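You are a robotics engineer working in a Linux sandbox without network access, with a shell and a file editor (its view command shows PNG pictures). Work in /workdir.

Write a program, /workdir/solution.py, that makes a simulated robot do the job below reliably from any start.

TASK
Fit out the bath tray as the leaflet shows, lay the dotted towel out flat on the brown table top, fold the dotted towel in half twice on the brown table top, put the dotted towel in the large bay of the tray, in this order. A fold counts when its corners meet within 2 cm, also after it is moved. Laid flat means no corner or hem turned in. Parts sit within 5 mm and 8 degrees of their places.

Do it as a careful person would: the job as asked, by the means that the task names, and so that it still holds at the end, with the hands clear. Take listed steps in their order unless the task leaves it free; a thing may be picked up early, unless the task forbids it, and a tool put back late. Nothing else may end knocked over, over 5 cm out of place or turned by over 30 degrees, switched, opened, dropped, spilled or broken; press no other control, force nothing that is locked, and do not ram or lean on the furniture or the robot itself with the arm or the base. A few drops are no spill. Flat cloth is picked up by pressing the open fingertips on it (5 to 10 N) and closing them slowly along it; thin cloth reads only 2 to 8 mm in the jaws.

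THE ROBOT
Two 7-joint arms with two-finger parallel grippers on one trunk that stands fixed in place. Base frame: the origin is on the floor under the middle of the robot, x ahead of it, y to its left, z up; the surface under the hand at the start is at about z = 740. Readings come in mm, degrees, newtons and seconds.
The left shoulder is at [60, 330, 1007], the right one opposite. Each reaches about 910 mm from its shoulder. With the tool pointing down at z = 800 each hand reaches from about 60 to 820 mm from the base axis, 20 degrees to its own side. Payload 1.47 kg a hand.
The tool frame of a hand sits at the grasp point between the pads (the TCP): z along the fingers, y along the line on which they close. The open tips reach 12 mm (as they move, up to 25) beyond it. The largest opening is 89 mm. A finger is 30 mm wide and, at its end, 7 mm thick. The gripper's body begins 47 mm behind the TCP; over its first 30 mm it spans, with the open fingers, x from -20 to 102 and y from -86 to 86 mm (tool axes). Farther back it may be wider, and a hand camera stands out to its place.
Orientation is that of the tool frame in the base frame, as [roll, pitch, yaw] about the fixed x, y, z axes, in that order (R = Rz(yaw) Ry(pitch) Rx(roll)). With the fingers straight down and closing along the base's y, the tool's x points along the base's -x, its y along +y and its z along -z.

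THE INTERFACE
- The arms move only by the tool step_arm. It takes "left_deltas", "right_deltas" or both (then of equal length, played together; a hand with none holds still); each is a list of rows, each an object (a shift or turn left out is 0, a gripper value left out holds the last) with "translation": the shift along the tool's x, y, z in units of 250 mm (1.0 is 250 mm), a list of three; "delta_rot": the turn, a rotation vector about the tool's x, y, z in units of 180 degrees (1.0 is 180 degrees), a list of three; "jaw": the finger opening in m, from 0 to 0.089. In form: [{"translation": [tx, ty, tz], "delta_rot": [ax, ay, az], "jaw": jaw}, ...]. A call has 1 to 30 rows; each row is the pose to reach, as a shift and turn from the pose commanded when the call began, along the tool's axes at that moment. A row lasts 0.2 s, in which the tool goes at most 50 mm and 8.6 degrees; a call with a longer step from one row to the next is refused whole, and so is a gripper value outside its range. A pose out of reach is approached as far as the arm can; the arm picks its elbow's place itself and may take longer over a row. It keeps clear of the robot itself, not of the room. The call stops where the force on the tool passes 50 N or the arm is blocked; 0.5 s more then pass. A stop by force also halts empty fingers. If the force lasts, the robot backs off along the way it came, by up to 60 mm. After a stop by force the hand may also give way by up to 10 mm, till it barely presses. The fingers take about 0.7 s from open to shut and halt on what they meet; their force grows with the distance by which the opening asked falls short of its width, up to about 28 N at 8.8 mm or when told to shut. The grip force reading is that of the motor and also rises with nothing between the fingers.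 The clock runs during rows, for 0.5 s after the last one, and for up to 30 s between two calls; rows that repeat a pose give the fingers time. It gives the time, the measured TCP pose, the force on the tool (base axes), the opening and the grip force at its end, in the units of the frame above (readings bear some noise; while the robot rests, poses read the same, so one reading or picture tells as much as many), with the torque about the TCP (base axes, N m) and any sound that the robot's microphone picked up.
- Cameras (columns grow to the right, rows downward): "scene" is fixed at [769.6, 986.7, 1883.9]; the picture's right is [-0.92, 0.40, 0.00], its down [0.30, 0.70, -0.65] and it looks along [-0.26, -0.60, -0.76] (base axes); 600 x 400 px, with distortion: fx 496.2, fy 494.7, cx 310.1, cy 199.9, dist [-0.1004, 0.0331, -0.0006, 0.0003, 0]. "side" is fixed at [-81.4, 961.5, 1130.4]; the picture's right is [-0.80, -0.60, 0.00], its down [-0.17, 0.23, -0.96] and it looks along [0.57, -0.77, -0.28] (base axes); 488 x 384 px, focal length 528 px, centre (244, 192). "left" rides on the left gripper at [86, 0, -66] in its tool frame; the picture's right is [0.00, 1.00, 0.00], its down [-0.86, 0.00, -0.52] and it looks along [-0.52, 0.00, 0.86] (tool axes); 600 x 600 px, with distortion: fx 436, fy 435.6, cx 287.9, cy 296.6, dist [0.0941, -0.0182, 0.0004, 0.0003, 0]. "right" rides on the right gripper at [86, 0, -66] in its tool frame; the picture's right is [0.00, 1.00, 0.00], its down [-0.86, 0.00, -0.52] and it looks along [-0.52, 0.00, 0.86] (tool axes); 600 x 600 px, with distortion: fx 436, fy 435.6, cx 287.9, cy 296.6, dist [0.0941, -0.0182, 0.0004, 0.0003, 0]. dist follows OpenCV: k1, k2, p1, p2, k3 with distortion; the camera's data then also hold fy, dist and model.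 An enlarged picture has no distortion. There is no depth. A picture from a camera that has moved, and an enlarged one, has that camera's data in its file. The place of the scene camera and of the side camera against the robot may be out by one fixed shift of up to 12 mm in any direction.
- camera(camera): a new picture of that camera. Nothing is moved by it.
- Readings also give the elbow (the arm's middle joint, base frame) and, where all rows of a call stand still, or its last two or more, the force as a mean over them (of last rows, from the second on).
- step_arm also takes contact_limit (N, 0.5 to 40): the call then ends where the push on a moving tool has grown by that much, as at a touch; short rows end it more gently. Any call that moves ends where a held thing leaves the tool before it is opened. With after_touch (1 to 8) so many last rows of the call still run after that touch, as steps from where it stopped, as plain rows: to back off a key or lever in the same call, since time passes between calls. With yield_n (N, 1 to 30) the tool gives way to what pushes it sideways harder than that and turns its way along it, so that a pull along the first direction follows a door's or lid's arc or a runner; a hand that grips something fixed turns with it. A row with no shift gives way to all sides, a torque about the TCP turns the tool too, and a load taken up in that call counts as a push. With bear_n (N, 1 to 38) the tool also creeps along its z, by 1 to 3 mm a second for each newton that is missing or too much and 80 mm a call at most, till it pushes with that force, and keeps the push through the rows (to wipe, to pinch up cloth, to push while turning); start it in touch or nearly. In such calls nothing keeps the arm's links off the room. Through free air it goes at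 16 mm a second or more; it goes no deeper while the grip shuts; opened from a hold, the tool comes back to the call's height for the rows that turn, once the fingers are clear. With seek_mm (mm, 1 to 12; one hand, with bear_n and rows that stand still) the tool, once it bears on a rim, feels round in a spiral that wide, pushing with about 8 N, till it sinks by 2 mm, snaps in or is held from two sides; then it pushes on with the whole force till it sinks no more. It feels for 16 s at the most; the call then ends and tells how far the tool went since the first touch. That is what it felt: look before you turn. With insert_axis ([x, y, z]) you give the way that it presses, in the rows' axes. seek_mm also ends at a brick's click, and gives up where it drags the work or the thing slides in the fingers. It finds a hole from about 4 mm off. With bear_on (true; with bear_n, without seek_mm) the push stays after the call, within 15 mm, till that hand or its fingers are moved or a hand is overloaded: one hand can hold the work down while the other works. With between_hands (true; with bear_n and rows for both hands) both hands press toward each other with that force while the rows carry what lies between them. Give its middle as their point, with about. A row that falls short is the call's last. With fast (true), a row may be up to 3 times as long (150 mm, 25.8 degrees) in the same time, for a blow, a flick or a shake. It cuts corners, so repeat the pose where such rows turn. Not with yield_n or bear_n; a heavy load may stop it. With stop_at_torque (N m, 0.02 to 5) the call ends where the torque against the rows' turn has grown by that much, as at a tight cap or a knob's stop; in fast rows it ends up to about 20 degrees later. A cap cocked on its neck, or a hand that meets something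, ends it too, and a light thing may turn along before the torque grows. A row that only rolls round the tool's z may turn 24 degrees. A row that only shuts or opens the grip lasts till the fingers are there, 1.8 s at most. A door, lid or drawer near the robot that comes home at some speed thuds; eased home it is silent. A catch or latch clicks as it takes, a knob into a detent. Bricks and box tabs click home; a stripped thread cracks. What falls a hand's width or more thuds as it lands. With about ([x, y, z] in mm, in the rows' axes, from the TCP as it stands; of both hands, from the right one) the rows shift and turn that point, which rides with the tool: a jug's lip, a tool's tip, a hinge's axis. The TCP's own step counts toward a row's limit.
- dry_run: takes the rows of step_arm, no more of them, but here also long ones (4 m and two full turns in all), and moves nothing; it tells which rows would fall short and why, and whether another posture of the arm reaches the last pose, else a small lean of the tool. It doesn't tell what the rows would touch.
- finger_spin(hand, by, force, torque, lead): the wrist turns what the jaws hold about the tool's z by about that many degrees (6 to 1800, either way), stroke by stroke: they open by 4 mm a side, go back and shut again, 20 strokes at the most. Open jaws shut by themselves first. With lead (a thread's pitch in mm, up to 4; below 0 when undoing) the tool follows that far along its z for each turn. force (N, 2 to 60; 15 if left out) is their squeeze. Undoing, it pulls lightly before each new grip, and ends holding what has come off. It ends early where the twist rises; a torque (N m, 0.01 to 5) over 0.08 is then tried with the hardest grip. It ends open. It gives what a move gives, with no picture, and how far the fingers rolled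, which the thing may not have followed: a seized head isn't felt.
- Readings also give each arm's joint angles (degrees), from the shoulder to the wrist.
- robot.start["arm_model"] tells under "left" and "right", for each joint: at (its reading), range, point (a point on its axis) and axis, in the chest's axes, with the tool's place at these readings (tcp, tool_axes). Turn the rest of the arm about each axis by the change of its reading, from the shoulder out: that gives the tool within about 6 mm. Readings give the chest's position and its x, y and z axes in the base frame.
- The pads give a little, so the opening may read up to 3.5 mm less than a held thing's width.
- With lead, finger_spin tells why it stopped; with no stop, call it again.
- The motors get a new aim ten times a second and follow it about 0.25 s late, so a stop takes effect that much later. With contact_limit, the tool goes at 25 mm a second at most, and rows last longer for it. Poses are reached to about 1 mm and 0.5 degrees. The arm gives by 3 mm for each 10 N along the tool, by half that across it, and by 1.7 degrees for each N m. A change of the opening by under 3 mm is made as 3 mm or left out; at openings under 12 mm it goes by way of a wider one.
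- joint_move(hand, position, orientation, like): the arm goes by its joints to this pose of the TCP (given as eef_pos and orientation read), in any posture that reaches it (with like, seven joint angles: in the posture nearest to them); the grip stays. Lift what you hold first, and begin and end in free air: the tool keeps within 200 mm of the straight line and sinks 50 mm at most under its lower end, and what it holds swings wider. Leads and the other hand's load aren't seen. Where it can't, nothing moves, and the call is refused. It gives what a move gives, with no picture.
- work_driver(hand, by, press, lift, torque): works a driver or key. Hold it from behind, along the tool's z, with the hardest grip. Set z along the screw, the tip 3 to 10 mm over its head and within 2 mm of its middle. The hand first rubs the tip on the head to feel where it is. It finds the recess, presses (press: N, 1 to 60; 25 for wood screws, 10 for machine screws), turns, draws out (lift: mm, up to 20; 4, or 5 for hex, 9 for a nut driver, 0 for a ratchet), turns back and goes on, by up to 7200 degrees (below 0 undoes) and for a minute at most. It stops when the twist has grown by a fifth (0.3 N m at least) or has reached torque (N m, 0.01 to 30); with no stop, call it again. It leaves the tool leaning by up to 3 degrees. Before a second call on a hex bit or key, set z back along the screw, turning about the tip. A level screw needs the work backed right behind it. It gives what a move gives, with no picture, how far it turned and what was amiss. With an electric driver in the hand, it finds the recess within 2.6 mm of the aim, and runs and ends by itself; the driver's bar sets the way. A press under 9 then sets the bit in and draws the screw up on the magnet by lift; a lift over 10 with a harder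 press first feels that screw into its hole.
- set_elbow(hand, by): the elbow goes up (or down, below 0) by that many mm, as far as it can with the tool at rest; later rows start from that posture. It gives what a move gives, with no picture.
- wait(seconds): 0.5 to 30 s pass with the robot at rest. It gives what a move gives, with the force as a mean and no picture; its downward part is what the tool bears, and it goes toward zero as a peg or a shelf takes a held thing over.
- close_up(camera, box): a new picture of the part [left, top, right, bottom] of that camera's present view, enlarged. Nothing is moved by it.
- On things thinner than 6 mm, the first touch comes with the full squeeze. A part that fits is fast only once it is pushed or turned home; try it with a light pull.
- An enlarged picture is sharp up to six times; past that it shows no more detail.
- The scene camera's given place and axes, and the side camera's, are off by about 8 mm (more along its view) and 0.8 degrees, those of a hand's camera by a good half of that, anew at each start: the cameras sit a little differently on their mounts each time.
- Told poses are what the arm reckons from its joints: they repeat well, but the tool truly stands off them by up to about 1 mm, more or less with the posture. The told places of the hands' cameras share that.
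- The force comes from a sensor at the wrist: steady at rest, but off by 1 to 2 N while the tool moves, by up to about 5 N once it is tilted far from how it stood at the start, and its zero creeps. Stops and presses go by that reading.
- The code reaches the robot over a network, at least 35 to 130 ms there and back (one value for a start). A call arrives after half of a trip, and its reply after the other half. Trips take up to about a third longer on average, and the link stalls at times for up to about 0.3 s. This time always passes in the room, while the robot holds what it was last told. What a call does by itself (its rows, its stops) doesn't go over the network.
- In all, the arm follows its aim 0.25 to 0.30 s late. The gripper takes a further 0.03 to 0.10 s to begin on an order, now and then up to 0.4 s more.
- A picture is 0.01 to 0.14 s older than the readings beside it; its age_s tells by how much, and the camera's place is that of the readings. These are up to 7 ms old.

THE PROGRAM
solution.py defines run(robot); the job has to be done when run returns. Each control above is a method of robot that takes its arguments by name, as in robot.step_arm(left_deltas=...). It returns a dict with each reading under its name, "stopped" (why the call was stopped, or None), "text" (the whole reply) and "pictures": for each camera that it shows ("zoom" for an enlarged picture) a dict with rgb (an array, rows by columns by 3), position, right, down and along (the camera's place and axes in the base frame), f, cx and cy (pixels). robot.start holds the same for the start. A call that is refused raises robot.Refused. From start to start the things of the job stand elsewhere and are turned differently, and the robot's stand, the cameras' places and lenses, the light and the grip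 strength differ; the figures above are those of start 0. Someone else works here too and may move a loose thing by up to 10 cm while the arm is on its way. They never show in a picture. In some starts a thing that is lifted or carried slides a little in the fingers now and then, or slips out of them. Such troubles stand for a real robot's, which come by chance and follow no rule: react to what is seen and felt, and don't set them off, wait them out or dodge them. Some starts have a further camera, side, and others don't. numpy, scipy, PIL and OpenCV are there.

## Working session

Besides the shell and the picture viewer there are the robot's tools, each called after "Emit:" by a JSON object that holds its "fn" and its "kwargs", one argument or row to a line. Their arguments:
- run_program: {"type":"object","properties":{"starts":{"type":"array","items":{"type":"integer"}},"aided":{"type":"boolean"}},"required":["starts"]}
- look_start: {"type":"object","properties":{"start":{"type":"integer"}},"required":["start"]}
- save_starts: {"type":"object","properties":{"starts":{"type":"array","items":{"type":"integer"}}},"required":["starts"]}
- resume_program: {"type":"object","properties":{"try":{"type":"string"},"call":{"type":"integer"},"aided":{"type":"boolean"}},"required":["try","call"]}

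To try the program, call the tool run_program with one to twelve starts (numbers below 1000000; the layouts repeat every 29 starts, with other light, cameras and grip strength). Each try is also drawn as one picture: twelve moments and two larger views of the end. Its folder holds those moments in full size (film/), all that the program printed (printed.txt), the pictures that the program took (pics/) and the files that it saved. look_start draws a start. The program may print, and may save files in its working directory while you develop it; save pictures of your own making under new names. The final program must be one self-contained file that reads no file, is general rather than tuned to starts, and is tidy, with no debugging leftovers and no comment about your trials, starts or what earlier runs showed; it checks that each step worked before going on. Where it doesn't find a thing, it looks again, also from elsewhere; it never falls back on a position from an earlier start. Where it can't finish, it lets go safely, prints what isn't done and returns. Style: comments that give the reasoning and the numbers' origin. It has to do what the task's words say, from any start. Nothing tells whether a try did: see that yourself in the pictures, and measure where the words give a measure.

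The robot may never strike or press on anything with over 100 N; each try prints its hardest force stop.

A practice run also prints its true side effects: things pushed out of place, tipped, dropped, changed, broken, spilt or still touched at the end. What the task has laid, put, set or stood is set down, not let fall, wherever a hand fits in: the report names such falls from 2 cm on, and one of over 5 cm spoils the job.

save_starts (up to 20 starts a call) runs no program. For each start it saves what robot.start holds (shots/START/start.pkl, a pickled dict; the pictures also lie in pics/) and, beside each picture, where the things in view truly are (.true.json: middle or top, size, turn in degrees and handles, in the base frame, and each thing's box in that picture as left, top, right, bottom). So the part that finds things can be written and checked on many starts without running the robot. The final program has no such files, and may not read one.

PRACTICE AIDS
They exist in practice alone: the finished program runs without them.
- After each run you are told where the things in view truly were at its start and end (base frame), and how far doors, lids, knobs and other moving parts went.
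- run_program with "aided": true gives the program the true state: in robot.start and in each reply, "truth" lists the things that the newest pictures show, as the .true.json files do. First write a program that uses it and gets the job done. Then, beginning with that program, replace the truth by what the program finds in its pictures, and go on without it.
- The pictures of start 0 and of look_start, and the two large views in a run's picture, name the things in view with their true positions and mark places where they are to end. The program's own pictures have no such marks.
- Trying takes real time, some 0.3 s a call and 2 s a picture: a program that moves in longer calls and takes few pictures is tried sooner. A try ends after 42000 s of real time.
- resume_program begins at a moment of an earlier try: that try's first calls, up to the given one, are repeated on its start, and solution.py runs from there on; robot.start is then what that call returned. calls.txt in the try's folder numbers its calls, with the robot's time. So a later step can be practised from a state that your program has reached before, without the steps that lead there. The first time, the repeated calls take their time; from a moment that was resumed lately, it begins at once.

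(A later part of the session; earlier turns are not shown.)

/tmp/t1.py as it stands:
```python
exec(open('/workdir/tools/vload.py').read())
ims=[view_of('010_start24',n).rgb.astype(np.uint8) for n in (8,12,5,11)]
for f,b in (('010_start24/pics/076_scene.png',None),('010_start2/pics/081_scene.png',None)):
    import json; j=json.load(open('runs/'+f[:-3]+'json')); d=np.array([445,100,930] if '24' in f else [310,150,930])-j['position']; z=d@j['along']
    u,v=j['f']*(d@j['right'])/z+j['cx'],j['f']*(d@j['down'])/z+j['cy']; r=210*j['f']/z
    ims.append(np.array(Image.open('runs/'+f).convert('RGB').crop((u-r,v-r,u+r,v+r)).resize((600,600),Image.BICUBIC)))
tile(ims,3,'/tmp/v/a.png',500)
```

```bash
cd /workdir; cat src/a_rig.py; cat exp/tlib.py; cat exp/t1.py
```

```text
"""Fit out the bath tray, lay the dotted towel flat, fold it twice and stow it in the tray.

Everything is found with the two hand cameras: the fixed cameras stand anywhere in the room
and are often hidden by the arms. Lengths are in mm, angles in degrees, forces in N, and
places are in the base frame unless a comment says otherwise.
"""
import itertools

import cv2
import numpy as np
from scipy.optimize import least_squares
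from scipy.spatial import cKDTree
from scipy.spatial.transform import Rotation

TABLE = 740.0                       # height of the table top, from the robot's description
SIDE = {'left': 1, 'right': -1}     # sign of y on each arm's own side
OTHER = {'left': 'right', 'right': 'left'}
UP = np.array([0.0, 0.0, 1.0])
OPEN = 89.0                         # the largest finger opening


class Trouble(Exception):
    """A step did not work; the caller looks again and tries anew."""


# ---------------------------------------------------------------------------------------------
# Geometry
# ---------------------------------------------------------------------------------------------

def norm(vector):
    return np.linalg.norm(vector, axis=-1)


def unit(vector):
    vector = np.asarray(vector, float)
    return vector / (norm(vector)[..., None] + 1e-12)


def angle_of(vector):
    return np.degrees(np.arctan2(vector[1], vector[0]))


def toward(angle):
    """The level unit vector(s) at this angle from the base's x."""
    return np.stack([np.cos(np.radians(angle)), np.sin(np.radians(angle))], -1)


def wrap(angle, period=360):
    return (angle + period / 2) % period - period / 2


def turn(vector):
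    """Rotation matrix for a rotation vector in degrees."""
    return cv2.Rodrigues(np.radians(np.asarray(vector, float)))[0]


def at_height(xy, z):
    """Level point(s), or the x and y of 3-D ones, put at height z."""
    xy = np.asarray(xy, float)[..., :2]
    return np.concatenate([xy, np.broadcast_to(z, xy.shape[:-1])[..., None]], -1)


def grid(*axes):
    return np.stack(np.meshgrid(*axes, indexing='ij'), -1).reshape(-1, len(axes)).astype(float)


# ---------------------------------------------------------------------------------------------
# The arms
#
# A pose is [x, y, z, heading, lean x, lean y]. The heading is the direction of the tool's -x
# (the way the hand camera looks) with the fingers down; the lean then tips the fingers toward
# the base's x and y. Headings are not wrapped: they follow the last joint through its range.
# ---------------------------------------------------------------------------------------------

def tool_axes(pose):
    return turn([pose[5], -pose[4], 0]) @ turn(UP * pose[3]) @ np.diag([-1.0, 1.0, -1.0])


def pose_from(place, axes, near):
    """The pose with these tool axes whose heading is within half a turn of `near`."""
    lean = unit(axes[:2, 2]) * np.degrees(np.arccos(np.clip(-axes[2, 2], -1, 1)))
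    heading = angle_of(-turn([-lean[1], lean[0], 0]) @ axes[:, 0])
    return np.array([*place, near + wrap(heading - near), *lean])


def shifted(pose, shift):
    return np.array([*(np.asarray(pose[:3]) + shift), *pose[3:]])


def lifted_to(pose, z):
    return np.array([pose[0], pose[1], z, *pose[3:]])


def tip_length(opening):
    """How far the tips reach past the TCP: they swing on 55 mm links, from 12 (open) to 25."""
    return np.sqrt(55 ** 2 - (opening / 2 - 9) ** 2) - 30


def shoulder(hand):
    return np.array([60.0, SIDE[hand] * 330.0, 1007.0])


def wrist_roll(hand, pose):
    """About the last joint's angle; it is 0 with the camera on the side away from the shoulder."""
    return SIDE[hand] * (pose[3] - angle_of(pose[:3] - shoulder(hand))) - 180


def in_range(hand, pose):
    """The same pose, with the heading that lies within the last joint's one turn."""
    pose = np.array(pose, float)
    roll = wrist_roll(hand, pose)
    pose[3] += SIDE[hand] * (wrap(roll) - roll)
    return pose


def spare_reach(hand, pose):
    """How much farther the arm could stretch.

    From arm_model: the wrist's centre lies 247 behind the TCP and 76 to the shoulder's side of
    the tool's axis, and upper arm and forearm are 649 long together.
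    """
    along = tool_axes(pose)[:, 2]
    back = shoulder(hand) - (pose[:3] - 247 * along)
    return 649 - norm(back - 76 * unit(back - along * (back @ along)))


def reachable(hand, pose):
    """Neither stretched out nor folded up, and 10 degrees short of the last joint's stops."""
    return 12 < spare_reach(hand, pose) < 505 and abs(wrist_roll(hand, pose)) < 165


class Arms:
    """Moves the hands through poses and keeps the latest readings."""

    def __init__(self, robot):
        self.robot = robot
        self.readings = robot.start

    def call(self, control, **arguments):
        try:
            reply = getattr(self.robot, control)(**arguments)
        except self.robot.Refused as refusal:
            raise Trouble(f'{control} was refused: {refusal}') from refusal
        if 'left_eef_pos' in reply:
            self.readings = reply
        return reply

    def place(self, hand):
        return np.array(self.readings[hand + '_eef_pos'])

    def axes(self, hand):
        angles = self.readings[hand + '_orientation']
        return Rotation.from_euler('xyz', angles, degrees=True).as_matrix()

    def opening(self, hand):
        return self.readings[hand + '_gripper_width']

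    def force(self, hand):
        return np.array(self.readings[hand + '_contact_force'])

    def pose(self, hand):
        roll = self.readings[hand + '_joint angles'][6]
        near = angle_of(self.place(hand) - shoulder(hand)) + SIDE[hand] * (180 + roll)
        return pose_from(self.place(hand), self.axes(hand), near)

    def row(self, hand, pose, opening):
        axes = self.axes(hand)
        spin = Rotation.from_matrix(axes.T @ tool_axes(pose)).as_rotvec() / np.pi
        row = {'translation': ((pose[:3] - self.place(hand)) @ axes / 250).tolist(),
               'delta_rot': spin.tolist()}
        if opening is not None:
            row['jaw'] = float(opening) / 1000
        return row

    def play(self, paths, openings, **options):
        """Run one pose a row, 30 rows a call; gives the reason if the robot stopped early."""
        for first in range(0, len(openings), 30):
            part = slice(first, first + 30)
            rows = {hand + '_deltas': [self.row(hand, *aim)
                                       for aim in zip(path[part], openings[part])]
                    for hand, path in paths.items()}
            stopped = self.call('step_arm', **rows, **options)['stopped']
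            if stopped:
                return stopped
        return None

    def glide(self, ways, step=45.0, opening=None, **options):
        """Move each hand in straight lines through its poses, the hands keeping in step.

        A row may go 50 mm and 8.6 degrees; the rest is room for the gap between the measured
        and the commanded pose.
        """
        ways = {hand: np.vstack([self.pose(hand), way]) for hand, way in ways.items()}
        legs = np.diff(list(ways.values()), axis=1)
        counts = np.maximum(norm(legs[..., :3]) / step,
                            (abs(legs[..., 3]) + norm(legs[..., 4:])) / 7.7).max(0)
        marks = np.concatenate([[0], np.cumsum(np.floor(counts) + 1)])
        ticks = np.arange(1, marks[-1] + 1)
        paths = {hand: np.stack([np.interp(ticks, marks, column) for column in way.T], 1)
                 for hand, way in ways.items()}
        return self.play(paths, [opening] * len(ticks), **options)

    def move(self, ways, **options):
        """Glide, and insist on arriving."""
        stopped = self.glide(ways, **options)
        if stopped:
            raise Trouble(f'the move was stopped: {stopped}')
        for hand, way in ways.items():
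            if norm(np.atleast_2d(way)[-1, :3] - self.place(hand)) > 12:
                raise Trouble(f'the {hand} hand fell short')

    def grip(self, opening, *hands):
        self.call('step_arm', **{hand + '_deltas': [{'jaw': opening / 1000}] for hand in hands})


# ---- experiment helpers (aided)
def fast(cell, hand, way, opening=None):
    way = np.vstack([cell.pose(hand), way]); path = []
    for a, b in zip(way, way[1:]):
        n = int(max(norm((b - a)[:3]) / 110, (abs(b[3] - a[3]) + norm((b - a)[4:])) / 20)) + 1
        path += list(np.linspace(a, b, n + 1)[1:]) + [b]
    return cell.play({hand: path}, [opening] * len(path), fast=True)
def quick_setup(cell):
    cell.move({hand: lifted_to(cell.pose(hand), 1100) for hand in SIDE}, opening=OPEN)
    T = {}
    for hand in sorted(SIDE, key=lambda hand: SIDE[hand] * cell.place(hand)[1]):
        eye, lean = LOOKOUTS[hand][0]
        pose = camera_pose(hand, eye, 180, (lean, 0))
        cell.call('joint_move', hand=hand, position=pose[:3].tolist(), orientation=Rotation.from_matrix(tool_axes(pose)).as_euler('xyz', degrees=True).tolist(), like=[0, -20, 0, 90, 0, 70, 0])
    views = []
    for hand in SIDE:
        views.append(cell.look(hand)); T.update({t['name']: t for t in _D['truth']})
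    for hand in SIDE:
        views.append(cell.look_from(hand, *LOOKOUTS[hand][-1])); T.update({t['name']: t for t in _D['truth']})
    cell.things[TRAY] = Thing(TRAY, T['cypress bath tray']['centre'], np.eye(3))
    cell.table_edge = edge = cell.things[TRAY].centre[0] - 180; ty = cell.things[TRAY].centre[1] + 143
    cell.find_leaflet(views)
    for shape, base, place, depth in LEAFLET_STEPS: cell.things[shape] = Fitter(cell).seat(shape, base, place, depth)
    cell.park('right')
    for t in sorted((t for n, t in T.items() if n in _NAMES and 'tray' not in n), key=lambda t: -t['size'][2]):
        c = np.array(t['centre'])
        if c[0] > edge + 400 or c[1] > ty + 680 or norm(c[:2] - (60, 330)) > 712: continue
        p = min((in_range('left', [*c[:2], t['foot_top_z'][1] + (3 if t['size'][2] < 80 else -20), t['yaw'] + k, 0, 0]) for k in (90, 270)), key=lambda p: abs(wrist_roll('left', p)))
        fast(cell, 'left', [lifted_to(p, 940), p], t['size'][0] + 20); cell.grip(0, 'left')
        q = np.array([max(edge - 110, 120), 700, 940, p[3] + 50, 0, 0])
        fast(cell, 'left', [lifted_to(p, 940), q]); cell.grip(80, 'left')
    save_state(cell); print('CLEARED')
def corners(): return np.array(true('dotted towel')['own_corners'])
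def leaning(hand, pose):
    pose = np.array(pose, float); out = unit((pose[:3] - shoulder(hand))[:2])
    while spare_reach(hand, pose) < 14 and norm(pose[4:]) < 50: pose[4:] += 2 * out
    return pose
def P(hand, xy, z, heading, lean=(0, 0)): return leaning(hand, in_range(hand, [*xy[:2], z, heading, *lean]))
def pinch(cell, spots, w=44, press=2.2):
    """spots: hand -> (xy, heading)"""
    poses = {h: in_range(h, [*xy, TABLE + tip_length(w), hd, 0, 0]) for h, (xy, hd) in spots.items()}
    cell.move({h: [shifted(p, 130 * UP), shifted(p, 22 * UP)] for h, p in poses.items()}, opening=w)
    for h, p in poses.items():
        cell.glide({h: shifted(p, -4 * UP)}, step=3.5, contact_limit=3)
        p[2] = cell.place(h)[2] - press + 0.3 * max(cell.force(h)[2], 0)
    ws = [w, w, *np.arange(w - 6, 0, -6), 0, 0, 0]
    paths = {h: [shifted(p, (tip_length(max(v + 5, 6) if k > 1 else w) - tip_length(w) + 0.2 * (k % 2)) * UP) for k, v in enumerate(ws)] for h, p in poses.items()}
    cell.play(paths, ws)
    cell.move({h: shifted(p, 25 * UP) for h, p in poses.items()}, step=15)
    print('PINCH', {h: cell.opening(h) for h in poses})
    for h in poses: cell.look(h)
    return all(cell.opening(h) > 0.7 for h in poses)
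def release(cell, shifts, w=50):
    cell.grip(w, *shifts)
    cell.move({h: [shifted(cell.pose(h), [*s, 12]), shifted(cell.pose(h), [*s, 110])] for h, s in shifts.items()}, step=35)
def top(cell, hand, xy, tag, dist=440):
    v = cell.look_at(hand, at_height(np.add(xy[:2], [-50, 0]), TABLE), dist, 180, 12)
    t = true('dotted towel'); print('TOP', tag, v, t and t['own_corners'], t and t['lies_open'], t and t.get('top_z'))
    return v
def corner_spot(c, e1, e2, a, reach, w=44):
    d = np.cos(np.radians(a)) * e2 + np.sin(np.radians(a)) * e1; n = np.cos(np.radians(a)) * e1 - np.sin(np.radians(a)) * e2
    return c[:2] + d * (reach - w / 2) + 13 * (1 - a / 45) * n, angle_of(d)
def take_tip(cell, hand, i, towards, reach=42):
    for k in range(3):
        c = corners()[i][:2]; d = unit(towards[:2] - c)
        xy = c + d * (reach + 8 * k - 24)
        hd = min((angle_of(d) + s for s in (90, -90)), key=lambda hd: abs(wrist_roll(hand, in_range(hand, [*xy, 765, hd, 0, 0])) + 40))
        if pinch(cell, {hand: (xy, hd)}, 48): return
        release(cell, {hand: (0, 0)})
    raise Trouble('no grip')
def stretch(cell, x, y, z, heading, lo, hi):
    cell.move({h: P(h, (x, y + SIDE[h] * lo / 2), z, SIDE[h] * heading) for h in SIDE})
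    cell.glide({h: P(h, (x, y + SIDE[h] * hi / 2), z, SIDE[h] * heading) for h in SIDE}, step=5, contact_limit=2.5)
    d = cell.place('left')[1] - cell.place('right')[1]
    print('STRETCHED', d, {h: cell.opening(h) for h in SIDE}); cell.call('camera', camera='scene')
    return d
def flatten(cell, reach):
    edge = cell.table_edge; ty = cell.things[TRAY].centre[1] + 143; y0 = ty + 260; xl = max(edge + 150, 380)
    top(cell, 'left', (edge + 200, ty + 200), 'heap'); cell.park('left')
    take_tip(cell, 'right', 3, np.array(true('dotted towel')['centre']), reach)
    hd = cell.pose('right')[3]
    cell.move({'right': [shifted(cell.pose('right'), [40, 0, 150]), P('right', (xl, y0 + 60), 1215, -180)]})
    cell.move({'right': [P('right', (xl, y0 - 40), 1080, -180), P('right', (xl, y0 - 200), 960, -180)]}, step=35)
    top(cell, 'left', (xl, y0 + 130), 'trail', 330)
    take_tip(cell, 'left', 1, cell.place('right'), reach)
    xs = max(edge - 10, 250)
    d = stretch(cell, xs + 40, y0, 1050, 180, 350, 470) - 10
    cell.move({h: [P(h, (x, y0 + SIDE[h] * d / 2), z, 180) for x, z in ((xs, 1010), (xs + 110, 870), (edge + 255, 800))] for h in SIDE}, step=35)
    release(cell, {'left': (0, 0)})
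    top(cell, 'left', (edge + 150, y0 + 80), 'triangle', 400)
    c = corners()
    take_tip(cell, 'left', 0, c[0][:2] + unit((c[1] - c[0])[:2]) + unit((c[3] - c[0])[:2]), reach)
    d = stretch(cell, xs + 60, y0, 1100, 110, 270, 400) - 10
    cell.move({h: [P(h, (x, y0 + SIDE[h] * d / 2), z, SIDE[h] * 110) for x, z in ((xs - 30, 1060), (xs + 70, 880), (edge + 235, 790), (edge + 290, 772))] for h in SIDE}, step=35)
    for h in SIDE: cell.look(h)
    release(cell, {h: (12, 8 * SIDE[h]) for h in SIDE})
    cell.move({'right': P('right', (edge + 150, ty - 30), 950, -90)})
    top(cell, 'left', (edge + 160, y0), 'flat')
def fold1(cell, a, reach):
    c = corners()[:, :2]; near = c[np.argsort(c[:, 0])[:2]]; near = dict(zip(('right', 'left'), near[np.argsort(near[:, 1])]))
    e1 = unit(near['left'] - near['right']); e2 = np.array([e1[1], -e1[0]])
    S = {h: corner_spot(near[h], -SIDE[h] * e1, e2, a, reach) for h in SIDE}
    pinch(cell, {h: (xy, d + 90 * SIDE[h]) for h, (xy, d) in S.items()})
    way = {h: [P(h, xy + e2 * s * (280 - 2 * (xy - near[h]) @ e2 - 8), z, d + SIDE[h] * (90 + s * 1.4 * a)) for s, z in ((.15, 835), (.5, 880), (.85, 825), (1, 775))] for h, (xy, d) in S.items()}
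    cell.move(way, step=28)
    for h in SIDE: cell.look(h)
    release(cell, {h: 12 * e2 for h in SIDE})
    ty = cell.things[TRAY].centre[1] + 143
    cell.move({'right': P('right', (cell.table_edge + 150, ty - 100), 950, -90)})
    mid = (near['left'] + near['right']) / 2 + 210 * e2
    top(cell, 'left', mid, 'fold1', 380)
    return mid, e1
def fold2(cell, mid, e1, reach):
    xy = mid + e1 * (175 - reach + 24)
    pinch(cell, {'left': (xy, angle_of(e1) + 90)}, 48)
    cell.move({'left': [P('left', xy - e1 * s * (350 - 2 * (reach - 24) - 12), z, angle_of(e1) + 90) for s, z in ((.15, 850), (.5, 905), (.85, 835), (1, 779))]}, step=28)
    cell.look('left'); release(cell, {'left': -12 * e1})
    top(cell, 'left', mid - 87 * e1, 'fold2', 330); cell.park('left')
def stow(cell, mid, e1, reach):
    xy = mid - e1 * (reach - 24)
    pinch(cell, {'right': (xy, angle_of(e1) + 90)}, 48)
    bay = cell.things[TRAY].world([0, -30, 0]); hd = cell.pose('right')[3]
    cell.move({'right': [P('right', xy - 40 * e1, 900, hd), P('right', xy - 90 * e1, 1060, hd), P('right', bay + [-85, 0, 0], 1060, -270), P('right', bay + [-95, 0, 0], 960, -270)]}, step=35)
    cell.call('camera', camera='scene')
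    cell.move({'right': [P('right', bay + [dx, 0, 0], z, -270) for dx, z in ((-70, 915), (20, 820), (80, 785))]}, step=20)
    release(cell, {'right': (5, 0)}, 44)
    top(cell, 'right', bay, 'stowed', 330)
VAR = {0: (42, 45, 40, 36), 2: (42, 0, 32, 44), 10: (34, 45, 32, 28), 24: (34, 0, 24, 36), 7: (42, 20, 32, 44), 20: (34, 0, 18, 28), 26: (48, 45, 44, 36), 22: (38, 0, 40, 44)}
def run(robot):
    cell = Cell(robot); quick_setup(cell)
    r0, a, r1, r2 = VAR[START]
    flatten(cell, r0)
    mid, e1 = fold1(cell, a, r1)
    fold2(cell, mid, e1, r2)
    stow(cell, mid, e1, 40)
```

```bash
cd /workdir; cat src/c_vision.py | sed -n 1,130p; cat src/d_scene.py
```

```text
# ---------------------------------------------------------------------------------------------
# Pictures
# ---------------------------------------------------------------------------------------------

LENS = np.array([86.0, 0.0, -66.0])     # the hand camera's place in the tool's axes


def tones(rgb):
    """log(red / green), log(blue / green) and log(green); the 8 tames the grain in the dark."""
    red, green, blue = np.moveaxis(np.log(np.maximum(rgb, 0) + 8), -1, 0)
    return np.stack([red - green, blue - green, green], -1)


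def blur(image, sigma):
    return cv2.GaussianBlur(image.astype(np.float32), (0, 0), sigma)


def disc(radius):
    width = 2 * int(round(radius)) + 1
    return cv2.getStructuringElement(cv2.MORPH_ELLIPSE, (width, width))


def fill_hull(mask, pixels, value):
    hull = cv2.convexHull(np.clip(np.round(pixels), -5000, 5000).astype(np.int32))
    cv2.fillConvexPoly(mask, hull, value)


def sample(image, pixels):
    """The image's values at these (column, row) places, which must have three dimensions."""
    pixels = pixels.astype(np.float32)
    return cv2.remap(image, pixels[..., 0], pixels[..., 1], cv2.INTER_LINEAR)


class Camera:
    """What is learnt about one hand's camera as the job goes on."""

    def __init__(self):
        self.mount = np.zeros(6)    # shift and turn from its told place, in its own axes
        self.table_tones = None


class View:
    """One hand-camera picture, with the hand's own fingers masked out."""

    def __init__(self, picture, camera, place, axes, opening):
        self.picture, self.camera = picture, camera
        self.rgb = picture['rgb'].astype(np.float32)
        self.told_axes = np.array([picture['right'], picture['down'], picture['along']]).T
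        self.open_sight = np.zeros(self.rgb.shape[:2], np.uint8)
        self.open_sight[3:-25, 3:-3] = 255      # the palm may show in the lowest rows
        tip = tip_length(opening)
        finger = np.vstack([grid((-18, 18), (-2, 11), [tip + 3]),
                            grid((-20, 20), (-2, 42), [tip - 62])]) + [0, opening / 2, 0]
        for side in (-1, 1):
            fill_hull(self.open_sight, self.project(place + finger * [1, side, 1] @ axes.T), 0)

    @property
    def eye(self):
        return self.picture['position'] + self.told_axes @ self.camera.mount[:3]

    def project(self, points):
        """Array indices (column, row) of points, by OpenCV's lens model."""
        lens = self.picture
        seen = (points - self.eye) @ (self.told_axes @ turn(self.camera.mount[3:]))
        x, y = np.moveaxis(seen[..., :2] / np.maximum(seen[..., 2:], 1), -1, 0)
        k1, k2, p1, p2 = lens.get('dist', [0] * 5)[:4]
        r2 = np.minimum(x * x + y * y, 2)   # farther out the polynomial would fold back
        gain = 1 + k1 * r2 + k2 * r2 * r2 + 2 * (p1 * y + p2 * x)
        return np.stack([lens['f'] * (x * gain + p2 * r2) + lens['cx'],
                         lens.get('fy', lens['f']) * (y * gain + p1 * r2) + lens['cy']], -1) - 0.5

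    def sight(self, covers=()):
        """The part of the picture that neither the fingers nor these point clouds hide."""
        mask = self.open_sight.copy()
        for points in covers:
            fill_hull(mask, self.project(points), 0)
        return cv2.erode(mask, disc(3))

    def pixel_size(self, point):
        return norm(point - self.eye) / self.picture['f']


class Plan:
    """A view redrawn from straight above, true to scale at height z; columns run along x."""

    def __init__(self, view, low, high, z, step, covers=()):
        self.view, self.low, self.z, self.step = view, np.array(low[:2], float), z, step
        x, y = np.meshgrid(np.arange(low[0], high[0], step), np.arange(low[1], high[1], step))
        self.xy = np.stack([x, y], -1)
        pixels = view.project(at_height(self.xy, z))
        coarser = step / view.pixel_size(at_height(view.eye, z))
        self.rgb = sample(blur(view.rgb, 0.35 * coarser) if coarser > 1.5 else view.rgb, pixels)
        self.seen = sample(view.sight(covers), pixels) == 255
        self.tones = tones(self.rgb) - view.camera.table_tones

    def likeness(self, tint):
        """From 0 to 1; the purer a tint, the more it varies with shade and gloss."""
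        spread = 0.05 + 0.3 * norm(tint[:2])
        hue = np.exp(-0.5 * (norm(self.tones[..., :2] - tint[:2]) / spread) ** 2)
        return hue * np.clip((self.tones[..., 2] - tint[2]) / 0.2, 0, 1) * self.seen

    def edge_field(self):
        """Cosine and sine of twice each edge's normal, fading out below 3 % of contrast a cell.

        Faint edges count nearly as much as stark ones: the stand is as brown as the table.
        """
        logs = blur(np.log(self.rgb + 8), 0.7)
        dy, dx = np.gradient(logs, axis=(0, 1))
        xx, yy, xy = (dx * dx).mean(-1), (dy * dy).mean(-1), (dx * dy).mean(-1)
        weight = self.seen / (xx + yy + 0.03 ** 2)
        return blur(np.stack([(xx - yy) * weight, 2 * xy * weight], -1), 0.7)

    def cast(self, points):
        """Where points at other heights appear on this plan, as (column, row)."""
        eye = self.view.eye
        shadows = eye + (points - eye) * ((self.z - eye[2]) / (points[..., 2:] - eye[2]))
        return (shadows[..., :2] - self.low) / self.step


# ---------------------------------------------------------------------------------------------
# Finding and measuring rigid things
# ---------------------------------------------------------------------------------------------

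def visible_edges(view, thing, top_only=False):
    edges = thing.shape.edges_from(thing.local(view.eye))
    heights = thing.world(edges[:, :3])[:, 2]
    lowest = heights.max() - 8 if top_only else thing.skin[:, 2].min() + thing.sunk - 0.1
    return edges[heights > lowest]


def confirm(view, guess, radius, covers=(), freedom=RESTING, least=0.6):
    """Measure a thing that is about where it is thought to be."""
    thing = search(view, guess, radius, 4 if guess.shape.period else 0, covers=covers)
    return measure(view, thing, covers, freedom, least)


def seek(view, shape, rests, low, high, covers):
    """The best match for a part that lies between `low` and `high`, resting in one of the ways."""
    low, high = np.maximum(low, view.eye[:2] - 380), np.minimum(high, view.eye[:2] + 380)
    if (high - low).min() < 130:
        return None
    found = []
    for rest in rests:
        guess = Thing.on_table(shape, (low + high) / 2, rest)
        swing = shape.period / 2 if abs(rest[2, 2]) > 0.99 else 180
        if shape.tint is None:
            found.append(search(view, guess, (high - low) / 2, swing, 1.6, covers))
            continue
        plan = Plan(view, low, high, guess.centre[2], 2, covers)
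        tinted = plan.likeness(shape.tint) * ~dotted_ground(plan)
        patches = blur(tinted, 4) - 0.8 * blur(tinted, 20)      # of a part's size, not a wall's
        for _ in range(4):
            _, peak, _, spot = cv2.minMaxLoc(patches)
            if peak > 0.12:
                guess = Thing.on_table(shape, plan.xy[spot[::-1]], rest)
                found.append(search(view, guess, 45, swing, 1.3, covers))
                cv2.circle(patches, spot, 25, 0, -1)
    found = sorted(found, key=lambda thing: -thing.score)[:3]
    found = [confirm(view, thing, 6, covers, least=0.9) for thing in found]
    return max(found, key=lambda thing: thing.score, default=None)


def dots_of(plan):
    """Mask of the towel's navy dots: round, some 6.5 across, and set in white."""
    red = plan.tones[..., 0] + plan.tones[..., 2]
    ground = cv2.morphologyEx(red.astype(np.float32), cv2.MORPH_CLOSE, disc(5.5 / plan.step))
    dark = ((ground - red > 0.55) & (ground > -0.3) & plan.seen).astype(np.uint8)
    count, labels, stats, _ = cv2.connectedComponentsWithStats(dark, connectivity=4)
    cells = np.maximum(stats[:, cv2.CC_STAT_AREA], 1)
    blueness = np.bincount(labels.ravel(), (plan.tones[..., 1] - plan.tones[..., 0]).ravel(), count)
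    good = (cells * plan.step ** 2 > 6) & (cells * plan.step ** 2 < 160) & (blueness / cells > 0.5)
    return good[labels] & (dark > 0)


def dotted_ground(plan):
    """Where dots lie thick, as only on the towel: they cover a sixth of it."""
    return blur(dots_of(plan), 9 / plan.step) > 0.06


def find_leaflet(views, low, high, covers):
    """Points on the leaflet, a 420 wide board that leans back from a foot plate 193 deep.

    It is found by its lower edge: a step from dark to pale of just that length, with paper
    behind it and the redder table in front of it and beside it.
    """
    step, half = 3.0, 90
    field = 0
    for view in views:
        plan = Plan(view, low - half * step, high + half * step, TABLE + 2, step, covers)
        blue = plan.tones[..., 1] + plan.tones[..., 2]
        pale = np.clip((blue - blur(blue, 4)) / 0.2, -1, 1)
        paper = np.clip((-0.08 - blur(plan.tones[..., 0], 1)) / 0.04, -1, 1)
        seen = plan.seen & ~dotted_ground(plan) & ((plan.xy > low) & (plan.xy < high)).all(-1)
        field = field + np.dstack([pale, paper, seen]) * seen[..., None]
    field = (field[..., :2] / np.maximum(field[..., 2:], 1)).astype(np.float32)
    cells = np.stack(np.meshgrid(*[np.arange(-half, half + 1) * step] * 2), -1)
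    best = (1.2, None, None)
    for yaw in np.arange(-36, 37, 1.5):
        back, aside = cells @ toward(yaw), abs(cells @ toward(yaw + 90))
        edge = np.sign(back) * (abs(back) < 8) * (aside < 210)
        board = (back > 0) & (back < 12) & (aside < 210)
        around = (abs(back) < 12) & (aside < 260) & ~board
        stamp = np.dstack([edge / abs(edge).sum(), board / board.sum() - around / around.sum()])
        match = cv2.matchTemplate(field, stamp.astype(np.float32), cv2.TM_CCORR)
        _, score, _, spot = cv2.minMaxLoc(match)
        if score > best[0]:
            best = (score, plan.low + np.add(spot, half) * step, yaw)
    _, foot, yaw = best
    if foot is None:
        return None
    share, across = grid(np.linspace(0, 1, 22), np.linspace(-212, 212, 30)).T
    board = np.stack([share * 155, across, share * 265], 1)
    plate = np.stack([share * 193, across, 0 * share], 1)
    return np.vstack([board, plate]) @ turn(UP * yaw).T + at_height(foot, TABLE)


def find_table_edge(views, farthest):
    """x of the table's near edge: the last long, straight edge across, short of `farthest`."""
    votes, seen = 0, 0
    for view in views:
        plan = Plan(view, (120, -480), (farthest, 480), TABLE, 2)
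        votes = votes + cv2.dilate(plan.edge_field()[..., 0], disc(1)).sum(0)
        seen = seen + plan.seen.sum(0)
    votes = votes / np.maximum(seen, 100)
    if votes.max() < 0.2:
        return None
    return plan.xy[0, np.flatnonzero(votes > 0.65 * votes.max())[-1], 0]
```

```bash
cd /workdir; cat src/e_cell.py; cat tools/dev.py; cat tools/vload.py tools/tops.py; cat tools/build.sh tools/sum.sh
```

```text
# ---------------------------------------------------------------------------------------------
# What stands where, and how to move and look among it
# ---------------------------------------------------------------------------------------------

PARTS = (SOAP, DISH, GREEN, ORANGE, PLAIN, STAND)   # easiest first: each one found is masked out
UPRIGHT = [np.eye(3)]

# Camera places and forward leans from which the hands see the table, well above the leaflet.
LOOKOUTS = {'left': [((520, 330, 1220), 20), ((740, 420, 1200), 26), ((700, 160, 1200), 26)],
            'right': [((520, -330, 1220), 20), ((720, -200, 1200), 32)]}
MORE_LOOKOUTS = {'left': [((430, 520, 1150), 20), ((430, 120, 1150), 20), ((760, 300, 1120), 42)],
                 'right': [((500, -60, 1150), 20), ((620, -480, 1150), 26)]}


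def is_sure(thing, strictness=1.0):
    """True matches score about 0.6 by their edges and as much again by their tint."""
    return thing is not None and thing.score > strictness * (0.72 if thing.shape.tint else 0.4)


def best_of(things):
    return max(filter(None, things), key=lambda thing: thing.score, default=None)


def camera_pose(hand, eye, heading, lean):
    """The pose that puts the hand's camera at `eye`."""
    pose = np.array([*eye, heading, *lean], float)
    return in_range(hand, shifted(pose, -tool_axes(pose) @ LENS))


def hand_blocks(opening):
    """Blocks round the fingertips, fingers, knuckles, body with camera, and wrist (tool axes)."""
    tip, half = tip_length(opening), opening / 2
    return np.array([[(-15, -half - 12, tip - 40), (15, half + 12, tip)],
                     [(-18, -half - 22, tip - 50), (18, half + 22, tip - 40)],
                     [(-20, -half - 42, -110), (20, half + 42, tip - 50)],
                     [(-25, -55, -110), (102, 55, -47)],
                     [(-75, -55, -300), (60, 55, -110)]])


def clearance(pose, opening, points):
    """The least gap between the hand and these points, or between its body and the table."""
    axes, blocks = tool_axes(pose), hand_blocks(opening)
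    local = (points - pose[:3]) @ axes
    outside = np.maximum(blocks[:, :1] - local, local - blocks[:, 1:])
    lowest = pose[2] + (blocks[1:] * axes[2]).min(1).sum(1).min()
    return min(norm(np.maximum(outside, 0)).min(initial=500), lowest - TABLE)


class Cell(Arms):
    """The robot with its picture of the table."""

    def __init__(self, robot):
        super().__init__(robot)
        self.cameras = {hand: Camera() for hand in SIDE}
        self.things = {}                    # by shape, as last seen
        self.loads = {}                     # by hand: the part it holds, in the tool's axes
        self.leaflet = np.empty((0, 3))
        self.heap = np.empty((0, 3))        # points over the crumpled towel
        self.table_edge = None

    # Moving ------------------------------------------------------------------------------------

    def obstacles(self, *but):
        skins = [thing.skin for shape, thing in self.things.items() if shape not in but]
        return np.vstack([self.leaflet, *skins])

    def load_at(self, hand, pose):
        load, axes = self.loads[hand], tool_axes(pose)
        return Thing(load.shape, pose[:3] + axes @ load.centre, axes @ load.axes)

    def routes(self, start, goal):
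        """Ways from one pose to another: straight, then ever higher and nearer to the robot."""
        yield [goal]
        for back, rise in itertools.product((0, 100, 200), (0, 45, 90, 150)):
            height = max(start[2], goal[2]) + rise
            first, last = lifted_to(start, height), lifted_to(goal, height)
            middle = (first[:3] + last[:3]) / 2 - [back, 0, 0]
            detour = [np.array([*middle, *end[3:]]) for end in (first, last)] if back else []
            yield [first, *detour, last, goal]
            if detour:
                yield [*detour, goal]

    def travel(self, hand, goal, opening=None):
        """Go through free air, by the first route that keeps the hand and its load clear."""
        points = np.vstack([self.obstacles(), self.heap])
        tree = cKDTree(points)
        widest = max(self.opening(hand), opening or 0)

        def gap(pose):
            if not 2 < spare_reach(hand, pose) < 518 or abs(wrist_roll(hand, pose)) > 175:
                return -50.0
            load = tree.query(self.load_at(hand, pose).skin)[0].min() if hand in self.loads else 99
            return min(clearance(pose, widest, points), load, 20)

        start = self.pose(hand)
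        enough = min(max(gap(start), 3), gap(goal)) - 2
        best = (0, None)
        for route in self.routes(start, goal):
            poses = [pose for a, b in zip([start, *route], route)
                     for pose in np.linspace(a, b, int(abs(b - a).max() / 20) + 2)[1:]]
            best = max(best, (min(map(gap, poses)), route), key=lambda pair: pair[0])
            if best[0] >= enough:
                break
        if best[1] is None:
            raise Trouble(f'there is no clear way for the {hand} hand')
        self.move({hand: best[1]}, opening=opening)

    def park(self, hand):
        """Wait out on the arm's own side, out of the other hand's way and sight."""
        bearing = SIDE[hand] * 35
        roll = np.clip(wrist_roll(hand, self.pose(hand)), -120, 120)
        place = at_height(shoulder(hand)[:2] + 370 * toward(bearing), 1020)
        if norm(place - self.place(hand)) > 20:
            self.travel(hand, np.array([*place, bearing + SIDE[hand] * (180 + roll), 0, 0]), OPEN)

    # Looking -----------------------------------------------------------------------------------

    def look(self, hand):
        camera = self.cameras[hand]
        picture = self.call('camera', camera=hand)['pictures'][hand]
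        view = View(picture, camera, self.place(hand), self.axes(hand), self.opening(hand))
        if camera.table_tones is None:
            # The upper half of the first view is mostly table, and what lies on it is paler.
            pixels = tones(blur(view.rgb[:300], 2)).reshape(-1, 3)
            camera.table_tones = np.median(pixels[pixels[:, 2] < np.quantile(pixels[:, 2], 0.7)], 0)
        return view

    def look_from(self, hand, eye, lean):
        self.travel(hand, camera_pose(hand, eye, 180, (lean, 0)), OPEN)
        return self.look(hand)

    def look_at(self, hand, point, distance, heading, slant=31):
        """View a point from about this heading, `slant` degrees off the vertical."""
        points = np.vstack([self.obstacles(), self.heap])
        changes = grid(np.arange(-180, 180, 15), (0, -15, 15, -30), (0, 60, 120))
        for spin, tip, farther in sorted(changes, key=lambda change: abs(change) @ [1, 2, 0.5]):
            ahead = toward(heading + spin)
            way = toward(slant + tip)
            eye = point - (distance + farther) * np.array([*ahead * way[1], -way[0]])
            pose = camera_pose(hand, eye, heading + spin, ahead * (slant + tip - 31))
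            if reachable(hand, pose) and clearance(pose, OPEN, points) > 20:
                self.travel(hand, pose, OPEN)
                return self.look(hand)
        raise Trouble(f'the {hand} hand cannot get a view of {np.round(point)}')

    def covers(self, shape):
        """What may hide part of this shape from a camera above."""
        top = self.things[shape].skin[:, 2].max() if shape in self.things else TABLE
        others = [thing.skin for thing in self.things.values() if thing.shape is not shape]
        loads = [self.load_at(hand, self.pose(hand)).skin for hand in self.loads]
        return [skin for skin in others if skin[:, 2].max() > top + 3] + loads

    def recheck(self, view, shape):
        """Update a thing from this view, as it may have been moved; tells if it was found."""
        known, covers = self.things[shape], self.covers(shape)
        least = 0.3 if shape is TRAY else 0.6
        thing = confirm(view, known, 15, covers, least=least)
        if not is_sure(thing, 1.3):
            guess = known
            swing = min(shape.period / 2, 45) if abs(guess.axes[2, 2]) > 0.99 else 45
            for radius in (130, 40):
                guess = search(view, guess, radius, swing, 2.5 if shape is TRAY else 1.3, covers)
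            thing = best_of([thing, confirm(view, guess, 8, covers)])
        if not is_sure(thing, 0.75 if norm(thing.centre - known.centre) < 8 else 1):
            return False
        for part in list(self.things.values()):
            if shape is TRAY and part.sunk:
                self.things[part.shape] = part.riding(known, thing)
        self.things[shape] = thing
        return True

    def spot(self, views, shape, rests):
        """Search the table in these views for a part; tells if it was found."""
        self.things.pop(shape, None)
        low, high = np.array([self.table_edge, -700]), np.array([self.table_edge + 690, 740])
        covers = self.covers(shape) + [self.leaflet] * bool(len(self.leaflet))
        found = best_of(seek(view, shape, rests, low, high, covers) for view in views)
        if is_sure(found):
            self.things[shape] = found
        return shape in self.things

    def calibrate(self, hand, views, shapes):
        """Find how the camera truly sits on the hand: things stay put while the hand turns."""
        sightings = []
        for view in views:
            for shape in shapes:
                covers = self.covers(shape)
                if Sighting(view, self.things[shape], 1).share_in_sight > 0.3:
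                    thing = confirm(view, self.things[shape], 30, covers, least=0.45)
                    if is_sure(thing):
                        sightings.append(Sighting(view, thing, 2.5, covers))
            for _ in range(2 * bool(sightings)):
                things = [self.things[shape] for shape in shapes]
                self.things.update(zip(shapes, adjust(sightings, things, camera=view.camera)))
                sightings = [Sighting(each.view, self.things[each.thing.shape], 1.2,
                                      self.covers(each.thing.shape)) for each in sightings]

    def circle_over(self, hand, point, distance):
        """Views of one point from headings that lie far apart."""
        bearing = angle_of(point - shoulder(hand))
        return [self.look_at(hand, point, distance, bearing + SIDE[hand] * (180 + roll))
                for roll in (-140, -70, 10)]

    def survey(self):
        """Find the tray, the table's edge, the leaflet and the parts, and calibrate the cameras."""
        self.move({hand: lifted_to(self.pose(hand), 1100) for hand in SIDE}, opening=OPEN)
        views = {hand: [] for hand in SIDE}
        for hand in sorted(SIDE, key=lambda hand: SIDE[hand] * self.place(hand)[1]):
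            eye, lean = LOOKOUTS[hand][0]
            pose = camera_pose(hand, eye, 180, (lean, 0))
            angles = Rotation.from_matrix(tool_axes(pose)).as_euler('xyz', degrees=True)
            # By the joints, so that both arms begin elbow up with the last joint mid-range.
            self.call('joint_move', hand=hand, position=pose[:3].tolist(),
                      orientation=angles.tolist(), like=[0, -20, 0, 90, 0, 70, 0])
        for hand in ('right', 'left'):
            views[hand] = [self.look_from(hand, *lookout) for lookout in LOOKOUTS[hand]]
        self.find_tray(views['right'])
        tray = self.things[TRAY]
        every = views['left'] + views['right']
        nearest = tray.skin[:, 0].min()
        self.table_edge = find_table_edge(every, nearest - 20) or nearest
        self.find_leaflet(every)
        for shape in PARTS:
            self.spot(views['left'], shape, UPRIGHT)
        self.note_heap(every)

        parts = [shape for shape in PARTS if shape in self.things]
        if parts:
            handy = min((self.things[shape].centre for shape in parts),
                        key=lambda centre: norm(centre[:2] - (480, 330)))
            self.calibrate('left', views['left'] + self.circle_over('left', handy, 290), parts)
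        self.park('left')
        self.calibrate('right', self.circle_over('right', tray.world([0, 80, 21]), 215), [TRAY])
        self.find_leaflet(every)
        self.note_heap(every)

    def find_tray(self, views):
        more = (self.look_from('right', *lookout) for lookout in MORE_LOOKOUTS['right'])
        for view in itertools.chain(views, more):
            tray = search(view, Thing.on_table(TRAY, view.eye, UPRIGHT[0]), 240, 180, 3)
            self.things[TRAY] = confirm(view, tray, 12)
            if is_sure(self.things[TRAY]):
                return self.calibrate('right', [view], [TRAY])
        raise Trouble('the tray was not found')

    def find_leaflet(self, views):
        low, high = np.array([self.table_edge, -600]), np.array([self.table_edge + 690, 600])
        more = ([self.look_from(hand, *lookout) for lookout in MORE_LOOKOUTS[hand]]
                for hand in SIDE)
        for extra in itertools.chain([[]], more):
            views += extra
            leaflet = find_leaflet(views, low, high, [self.things[TRAY].skin])
            if leaflet is not None:
                self.leaflet = leaflet
                return
        raise Trouble('the leaflet was not found')

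    def note_heap(self, views):
        """Mark where the crumpled towel lies: it rises to some 70 mm in its middle."""
        votes = 0
        for view in views:
            plan = Plan(view, (self.table_edge, -600), (1000, 600), TABLE + 15, 1.5, [self.leaflet])
            votes = votes + plan.seen * (dotted_ground(plan) - 0.45)
        count, labels, stats, _ = cv2.connectedComponentsWithStats((votes > 0).astype(np.uint8))
        if count > 1:
            towel = labels == 1 + stats[1:, cv2.CC_STAT_AREA].argmax()
            towel = cv2.morphologyEx(towel.astype(np.uint8), cv2.MORPH_CLOSE, disc(14))
            depth = cv2.distanceTransform(cv2.dilate(towel, disc(3)), cv2.DIST_L2, 3)[::7, ::7]
            heights = TABLE + np.minimum(10 + 1.5 * plan.step * depth, 70)
            self.heap = at_height(plan.xy[::7, ::7], heights)[depth > 0]

# ---- development logging (never part of the final file)
import os as _os, sys as _sys, time as _time, pickle as _pickle, traceback as _tb
START = int(_os.getcwd().split('start')[-1].split('_')[0]) if 'start' in _os.getcwd() else 0
_log = open('log.txt', 'w', buffering=1); _D = dict(n=0, truth=None, t0=_time.time(), t=0, views=0, cell=None)
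np.set_printoptions(precision=1, suppress=True, linewidth=250)
_NAMES = {'bottle stand': STAND, 'blue soap dish': DISH, 'yuzu soap': SOAP, 'small body wash bottle': GREEN, 'small conditioner bottle': PLAIN, 'small shampoo bottle': ORANGE, 'cypress bath tray': TRAY}
def _s(a):
    if isinstance(a, Thing): return f'<{a.shape.name} {_s(a.centre)} y{a.yaw:.1f} t{np.degrees(np.arccos(np.clip(a.axes[2,2],-1,1))):.1f} s{a.score:.2f}>'
    if isinstance(a, (Solid, Bottle)): return a.name
    if isinstance(a, View): return f'view{a.number}'
    if isinstance(a, np.ndarray): return f'array{a.shape}' if a.size > 24 else _s(a.tolist())
    if isinstance(a, (list, tuple)): return '[' + ','.join(_s(x) for x in a) + ']'
    if isinstance(a, dict): return '{' + ','.join(f'{_s(k)}:{_s(v)}' for k, v in a.items()) + '}'
    if isinstance(a, (float, np.floating)): return f'{a:.1f}'
    return str(a)[:300] if not isinstance(a, str) else a
def print(*a): _log.write(f'[{_D["n"]} {_D["t"]:.0f}s {_time.time()-_D["t0"]:.0f}r] ' + ' '.join(_s(x) for x in a) + '\n')
def true(name):
    for t in _D['truth'] or ():
        if t['name'] == name or _NAMES.get(t['name']) is name: return t
def _tr(shape):
    t = true(shape)
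    return f"true{_s(t['centre'])} y{t['yaw']+90} t{t['tilt']}" if t else ''
def _wrap(owner, name, after=None, quiet=False):
    f = getattr(owner, name)
    def g(self, *a, **k):
        if not quiet: print('>', name, *a, *([k] if k else []))
        r = f(self, *a, **k)
        if after: after(self, r, *a, **k)
        return r
    setattr(owner, name, g)
def _called(self, r, control, **k):
    _D['n'] += 1; _D['t'] = r.get('time_s', _D['t']); _D['cell'] = self
    if r.get('truth'): _D['truth'] = r['truth']
    if control != 'camera':
        hs = [h for h in SIDE if h + '_deltas' in k or k.get('hand') == h]
        print('  .', control[:5], *[f"{h[0]}{len(k.get(h+'_deltas',[]))} {_s(self.pose(h))} F{_s(self.force(h))} w{self.opening(h)} g{self.readings[h+'_finger_force']:.0f} q{[round(v) for v in self.readings[h+'_joint angles']]}".replace(', ', ',') for h in hs])
        for h in getattr(self, 'loads', ()):
            t = true(self.loads[h].shape)
            if t: print('  . load off', (np.array(t['centre']) - self.load_at(h, self.pose(h)).centre) @ self.axes(h), 'tilt', t['tilt'])
    if r.get('stopped'): print('  . stopped:', r['stopped'][:90])
    if 'seek_mm' in k: print('  seek:', r['text'][-260:].replace(chr(10), ' '))
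def _looked(self, v, hand):
    v.number = _D['views']; _D['views'] += 1
    _os.makedirs('views', exist_ok=True)
    pic = dict(v.picture); pic['rgb'] = cv2.imencode('.png', pic['rgb'])[1]
    _pickle.dump(dict(pic=pic, hand=hand, pos=self.place(hand), rot=self.axes(hand), w=self.opening(hand), mount=v.camera.mount, tones=v.camera.table_tones, truth=_D['truth'], n=_D['n'],
                      things={k.name: (t.centre, t.axes) for k, t in self.things.items()}, loads={h: (t.shape.name, t.centre, t.axes) for h, t in self.loads.items()}), open(f'views/{v.number}.pkl', 'wb'))
    print('  look', hand, v)
def save_state(cell):
    _pickle.dump(dict(cams={h: (c.mount, c.table_tones) for h, c in cell.cameras.items()}, things={k.name: (t.centre, t.axes) for k, t in cell.things.items()}, leaflet=cell.leaflet, heap=cell.heap, edge=cell.table_edge), open('state.pkl', 'wb'))
def load_state(cell, f):
    s = _pickle.load(open(f, 'rb')); by = {k.name: k for k in _NAMES.values()}
    for h, (m, t) in s['cams'].items(): cell.cameras[h].mount, cell.cameras[h].table_tones = m, t
    cell.things = {by[n]: Thing(by[n], *v) for n, v in s['things'].items()}; cell.leaflet, cell.heap, cell.table_edge = s['leaflet'], s['heap'], s['edge']
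_wrap(Arms, 'call', _called, True); _wrap(Cell, 'look', _looked, True)
_wrap(Cell, 'recheck', lambda s, r, v, k: print('  recheck', r, s.things[k], _tr(k)), True)
_wrap(Cell, 'spot', lambda s, r, v, k, rests: print('  spot', k, s.things.get(k), _tr(k)), True)
_wrap(Cell, 'survey', lambda s, r: (save_state(s), print('surveyed', {h: c.mount for h, c in s.cameras.items()}, 'edge', s.table_edge, 'leaflet', s.leaflet[[0, 29], :2], *[f'\n      {_s(t)} {_tr(k)}' for k, t in s.things.items()])))
for _n in ('pick', 'set_down', 'insert', 'find', 'recover'): _wrap(Fitter, _n)
_wrap(Fitter, 'lower', lambda s, r, *a: print('  lowered to', r), True)
_wrap(Fitter, 'fit_out', lambda s, r: (save_state(s.cell), print('FITTED')), True)
_wrap(Fitter, 'is_seated', lambda s, r, step: print('SEATED' if r else 'NOT SEATED', s.seat(*step), _tr(step[0])), True)
_confirm = confirm
def confirm(view, guess, radius, covers=(), freedom=RESTING, least=0.6):
    t = _confirm(view, guess, radius, covers, freedom, least)
    if freedom is not RESTING or least < 0.2: print('  confirm', view, t, 'shift', t.centre - guess.centre, _tr(t.shape))
    return t
#HOOKS
_run = run
def run(robot):
    _D['truth'] = robot.start.get('truth')
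    try: _run(robot)
    except Exception: print(_tb.format_exc()); _sys.stdout.write('EXC\n')
    print('END')
import pickle,glob,time,sys,os
src=''.join(open(f).read() for f in sorted(glob.glob('/workdir/src/[a-y]_*.py')))
open('/tmp/all_src.py','w').write(src)
exec(compile(src,'/tmp/all_src.py','exec'))
from PIL import Image
NAMES={'bottle stand':STAND,'blue soap dish':DISH,'yuzu soap':SOAP,'small body wash bottle':GREEN,'small conditioner bottle':PLAIN,'small shampoo bottle':ORANGE,'cypress bath tray':TRAY}
def true_things(truth):
    return {NAMES[t['name']]:Thing(NAMES[t['name']],t['centre'],turn(UP*(t['yaw']+90))) for t in truth if t['name'] in NAMES}
def load(d):
    S=[s for s in pickle.load(open(d+'/shots.pkl','rb')) if any(s['pic'].get('dist',[0]))]
    cams={h:Camera() for h in SIDE}; V=[]; T={}; raw={}
    for s in S:
        v=View(s['pic'],cams[s['hand']],s['pos'],s['rot'],s['w']); v.tag=s['tag']; V.append(v)
        if v.camera.table_tones is None: v.camera.table_tones=np.median(tones(v.rgb[:360]).reshape(-1,3),0)
        T.update(true_things(s['truth'])); raw.update({t['name']:t for t in s['truth']})
    return V,T,raw
def draw(view,things,scale=1):
    im=cv2.resize(view.rgb.astype(np.uint8),None,fx=scale,fy=scale,interpolation=cv2.INTER_CUBIC)
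    cs,_=cv2.findContours(view.open_sight,cv2.RETR_LIST,cv2.CHAIN_APPROX_NONE)
    cv2.drawContours(im,[c*scale for c in cs],-1,(255,0,255),1)
    for t in things:
        for p in view.project(t.world(visible_edges(view,t)[:,:3])):
            cv2.circle(im,tuple(int(round(k)) for k in (p+.5)*scale-.5),1,(255,0,0),-1)
    return im
def tile(ims,cols,f,w=None):
    if w: ims=[cv2.resize(i,(w,w*i.shape[0]//i.shape[1]),interpolation=cv2.INTER_AREA) for i in ims]
    H=max(i.shape[0] for i in ims); W=max(i.shape[1] for i in ims)
    ims=[np.pad(i,((0,H-i.shape[0]),(0,W-i.shape[1]),(0,0))) for i in ims]
    while len(ims)%cols: ims.append(ims[0]*0)
    Image.fromarray(np.vstack([np.hstack(ims[k:k+cols]) for k in range(0,len(ims),cols)])).save(f)
BY={k.name:k for k in NAMES.values()}
def view_of(d,n,cams=None):
    s=pickle.load(open(f'/workdir/runs/{d}/views/{n}.pkl','rb'))
    pic=dict(s['pic']); pic['rgb']=cv2.imdecode(pic['rgb'],1)
    if cams is None: c=Camera(); c.mount=s['mount']
    else: c=cams[s['hand']]
    c.table_tones=s['tones']
    v=View(pic,c,s['pos'],s['rot'],s['w']); v.s=s; v.number=n
    v.things={BY[k]:Thing(BY[k],*t) for k,t in s['things'].items()}
    v.true=true_things(s['truth'] or []); v.raw={t['name']:t for t in s['truth'] or []}
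    v.loads={h:Thing(BY[t[0]],s['pos']+s['rot']@t[1],s['rot']@t[2]) for h,t in s['loads'].items() if h==s['hand']}
    return v
np.set_printoptions(precision=2,suppress=True,linewidth=200)
#!/usr/bin/env python3
"""tops.py out cellw tags(comma) rundirs... : one row per run of the tagged top views, rectified"""
import re
exec(open('/workdir/tools/vload.py').read())
out,w,tags=sys.argv[1],int(sys.argv[2]),sys.argv[3].split(','); cols=int(os.environ.get('COLS',len(tags))); ims=[]
for d in sys.argv[4:]:
    d=os.path.basename(d); L=re.findall(r'TOP (\S+) view(\d+)',open(f'/workdir/runs/{d}/log.txt').read())
    for tag in tags:
        ns=[int(n) for t,n in L if t==tag or tag=='all']
        if not ns and tag!='all': ims.append(np.zeros((w,w,3),np.uint8))
        for n in ns if 'COLS' in os.environ else ns[-1:]:
            v=view_of(d,n); t=v.raw.get('dotted towel')
            if t: c=np.array(t['centre'][:2])
            else:
                p=Plan(v,v.eye[:2]-400,v.eye[:2]+400,743,1.5); m=dotted_ground(p); c=np.median(p.xy[m],0) if m.any() else v.eye[:2]
            R=float(os.environ.get('R',230 if tag in('flat','triangle','trail','heap','all') else 200 if tag=='fold1' else 140))
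            p=Plan(v,c-R,c+R-.01,743,2*R/w); im=np.ascontiguousarray(np.clip(p.rgb*1.15,0,255).astype(np.uint8).transpose(1,0,2)[::-1,::-1])
            for k,q in enumerate(t['own_corners'] if t else []):
                x,y=p.cast(np.array(q,float)); cv2.circle(im,(int(w-y),int(w-x)),2,(255,0,0),-1); cv2.putText(im,str(k),(int(w-y)+4,int(w-x)-4),0,.4,(255,255,0))
            cv2.putText(im,f'{d[4:]} {tag} v{n}',(2,11),0,.4,(0,255,0)); ims.append(im)
tile(ims,cols,out)
#!/bin/sh
# build.sh final | build.sh dev [experiment.py ...]
cd /workdir; mode=$1; shift
if [ "$mode" = final ]; then cat src/[a-z]_*.py > solution.py; else cat src/[a-z]_*.py "$@" tools/dev.py > solution.py; fi
python3 -m py_compile solution.py && wc -l solution.py
#!/bin/sh
# sum.sh run-number : one-line events of each start
for d in /workdir/runs/$1_start*; do echo "## $d"; grep -hE "SEATED|Trying|Not done|seek|FITTED|Error|END|left the|${2:-XXXX}" $d/log.txt | cut -c1-${3:-150}; done
```

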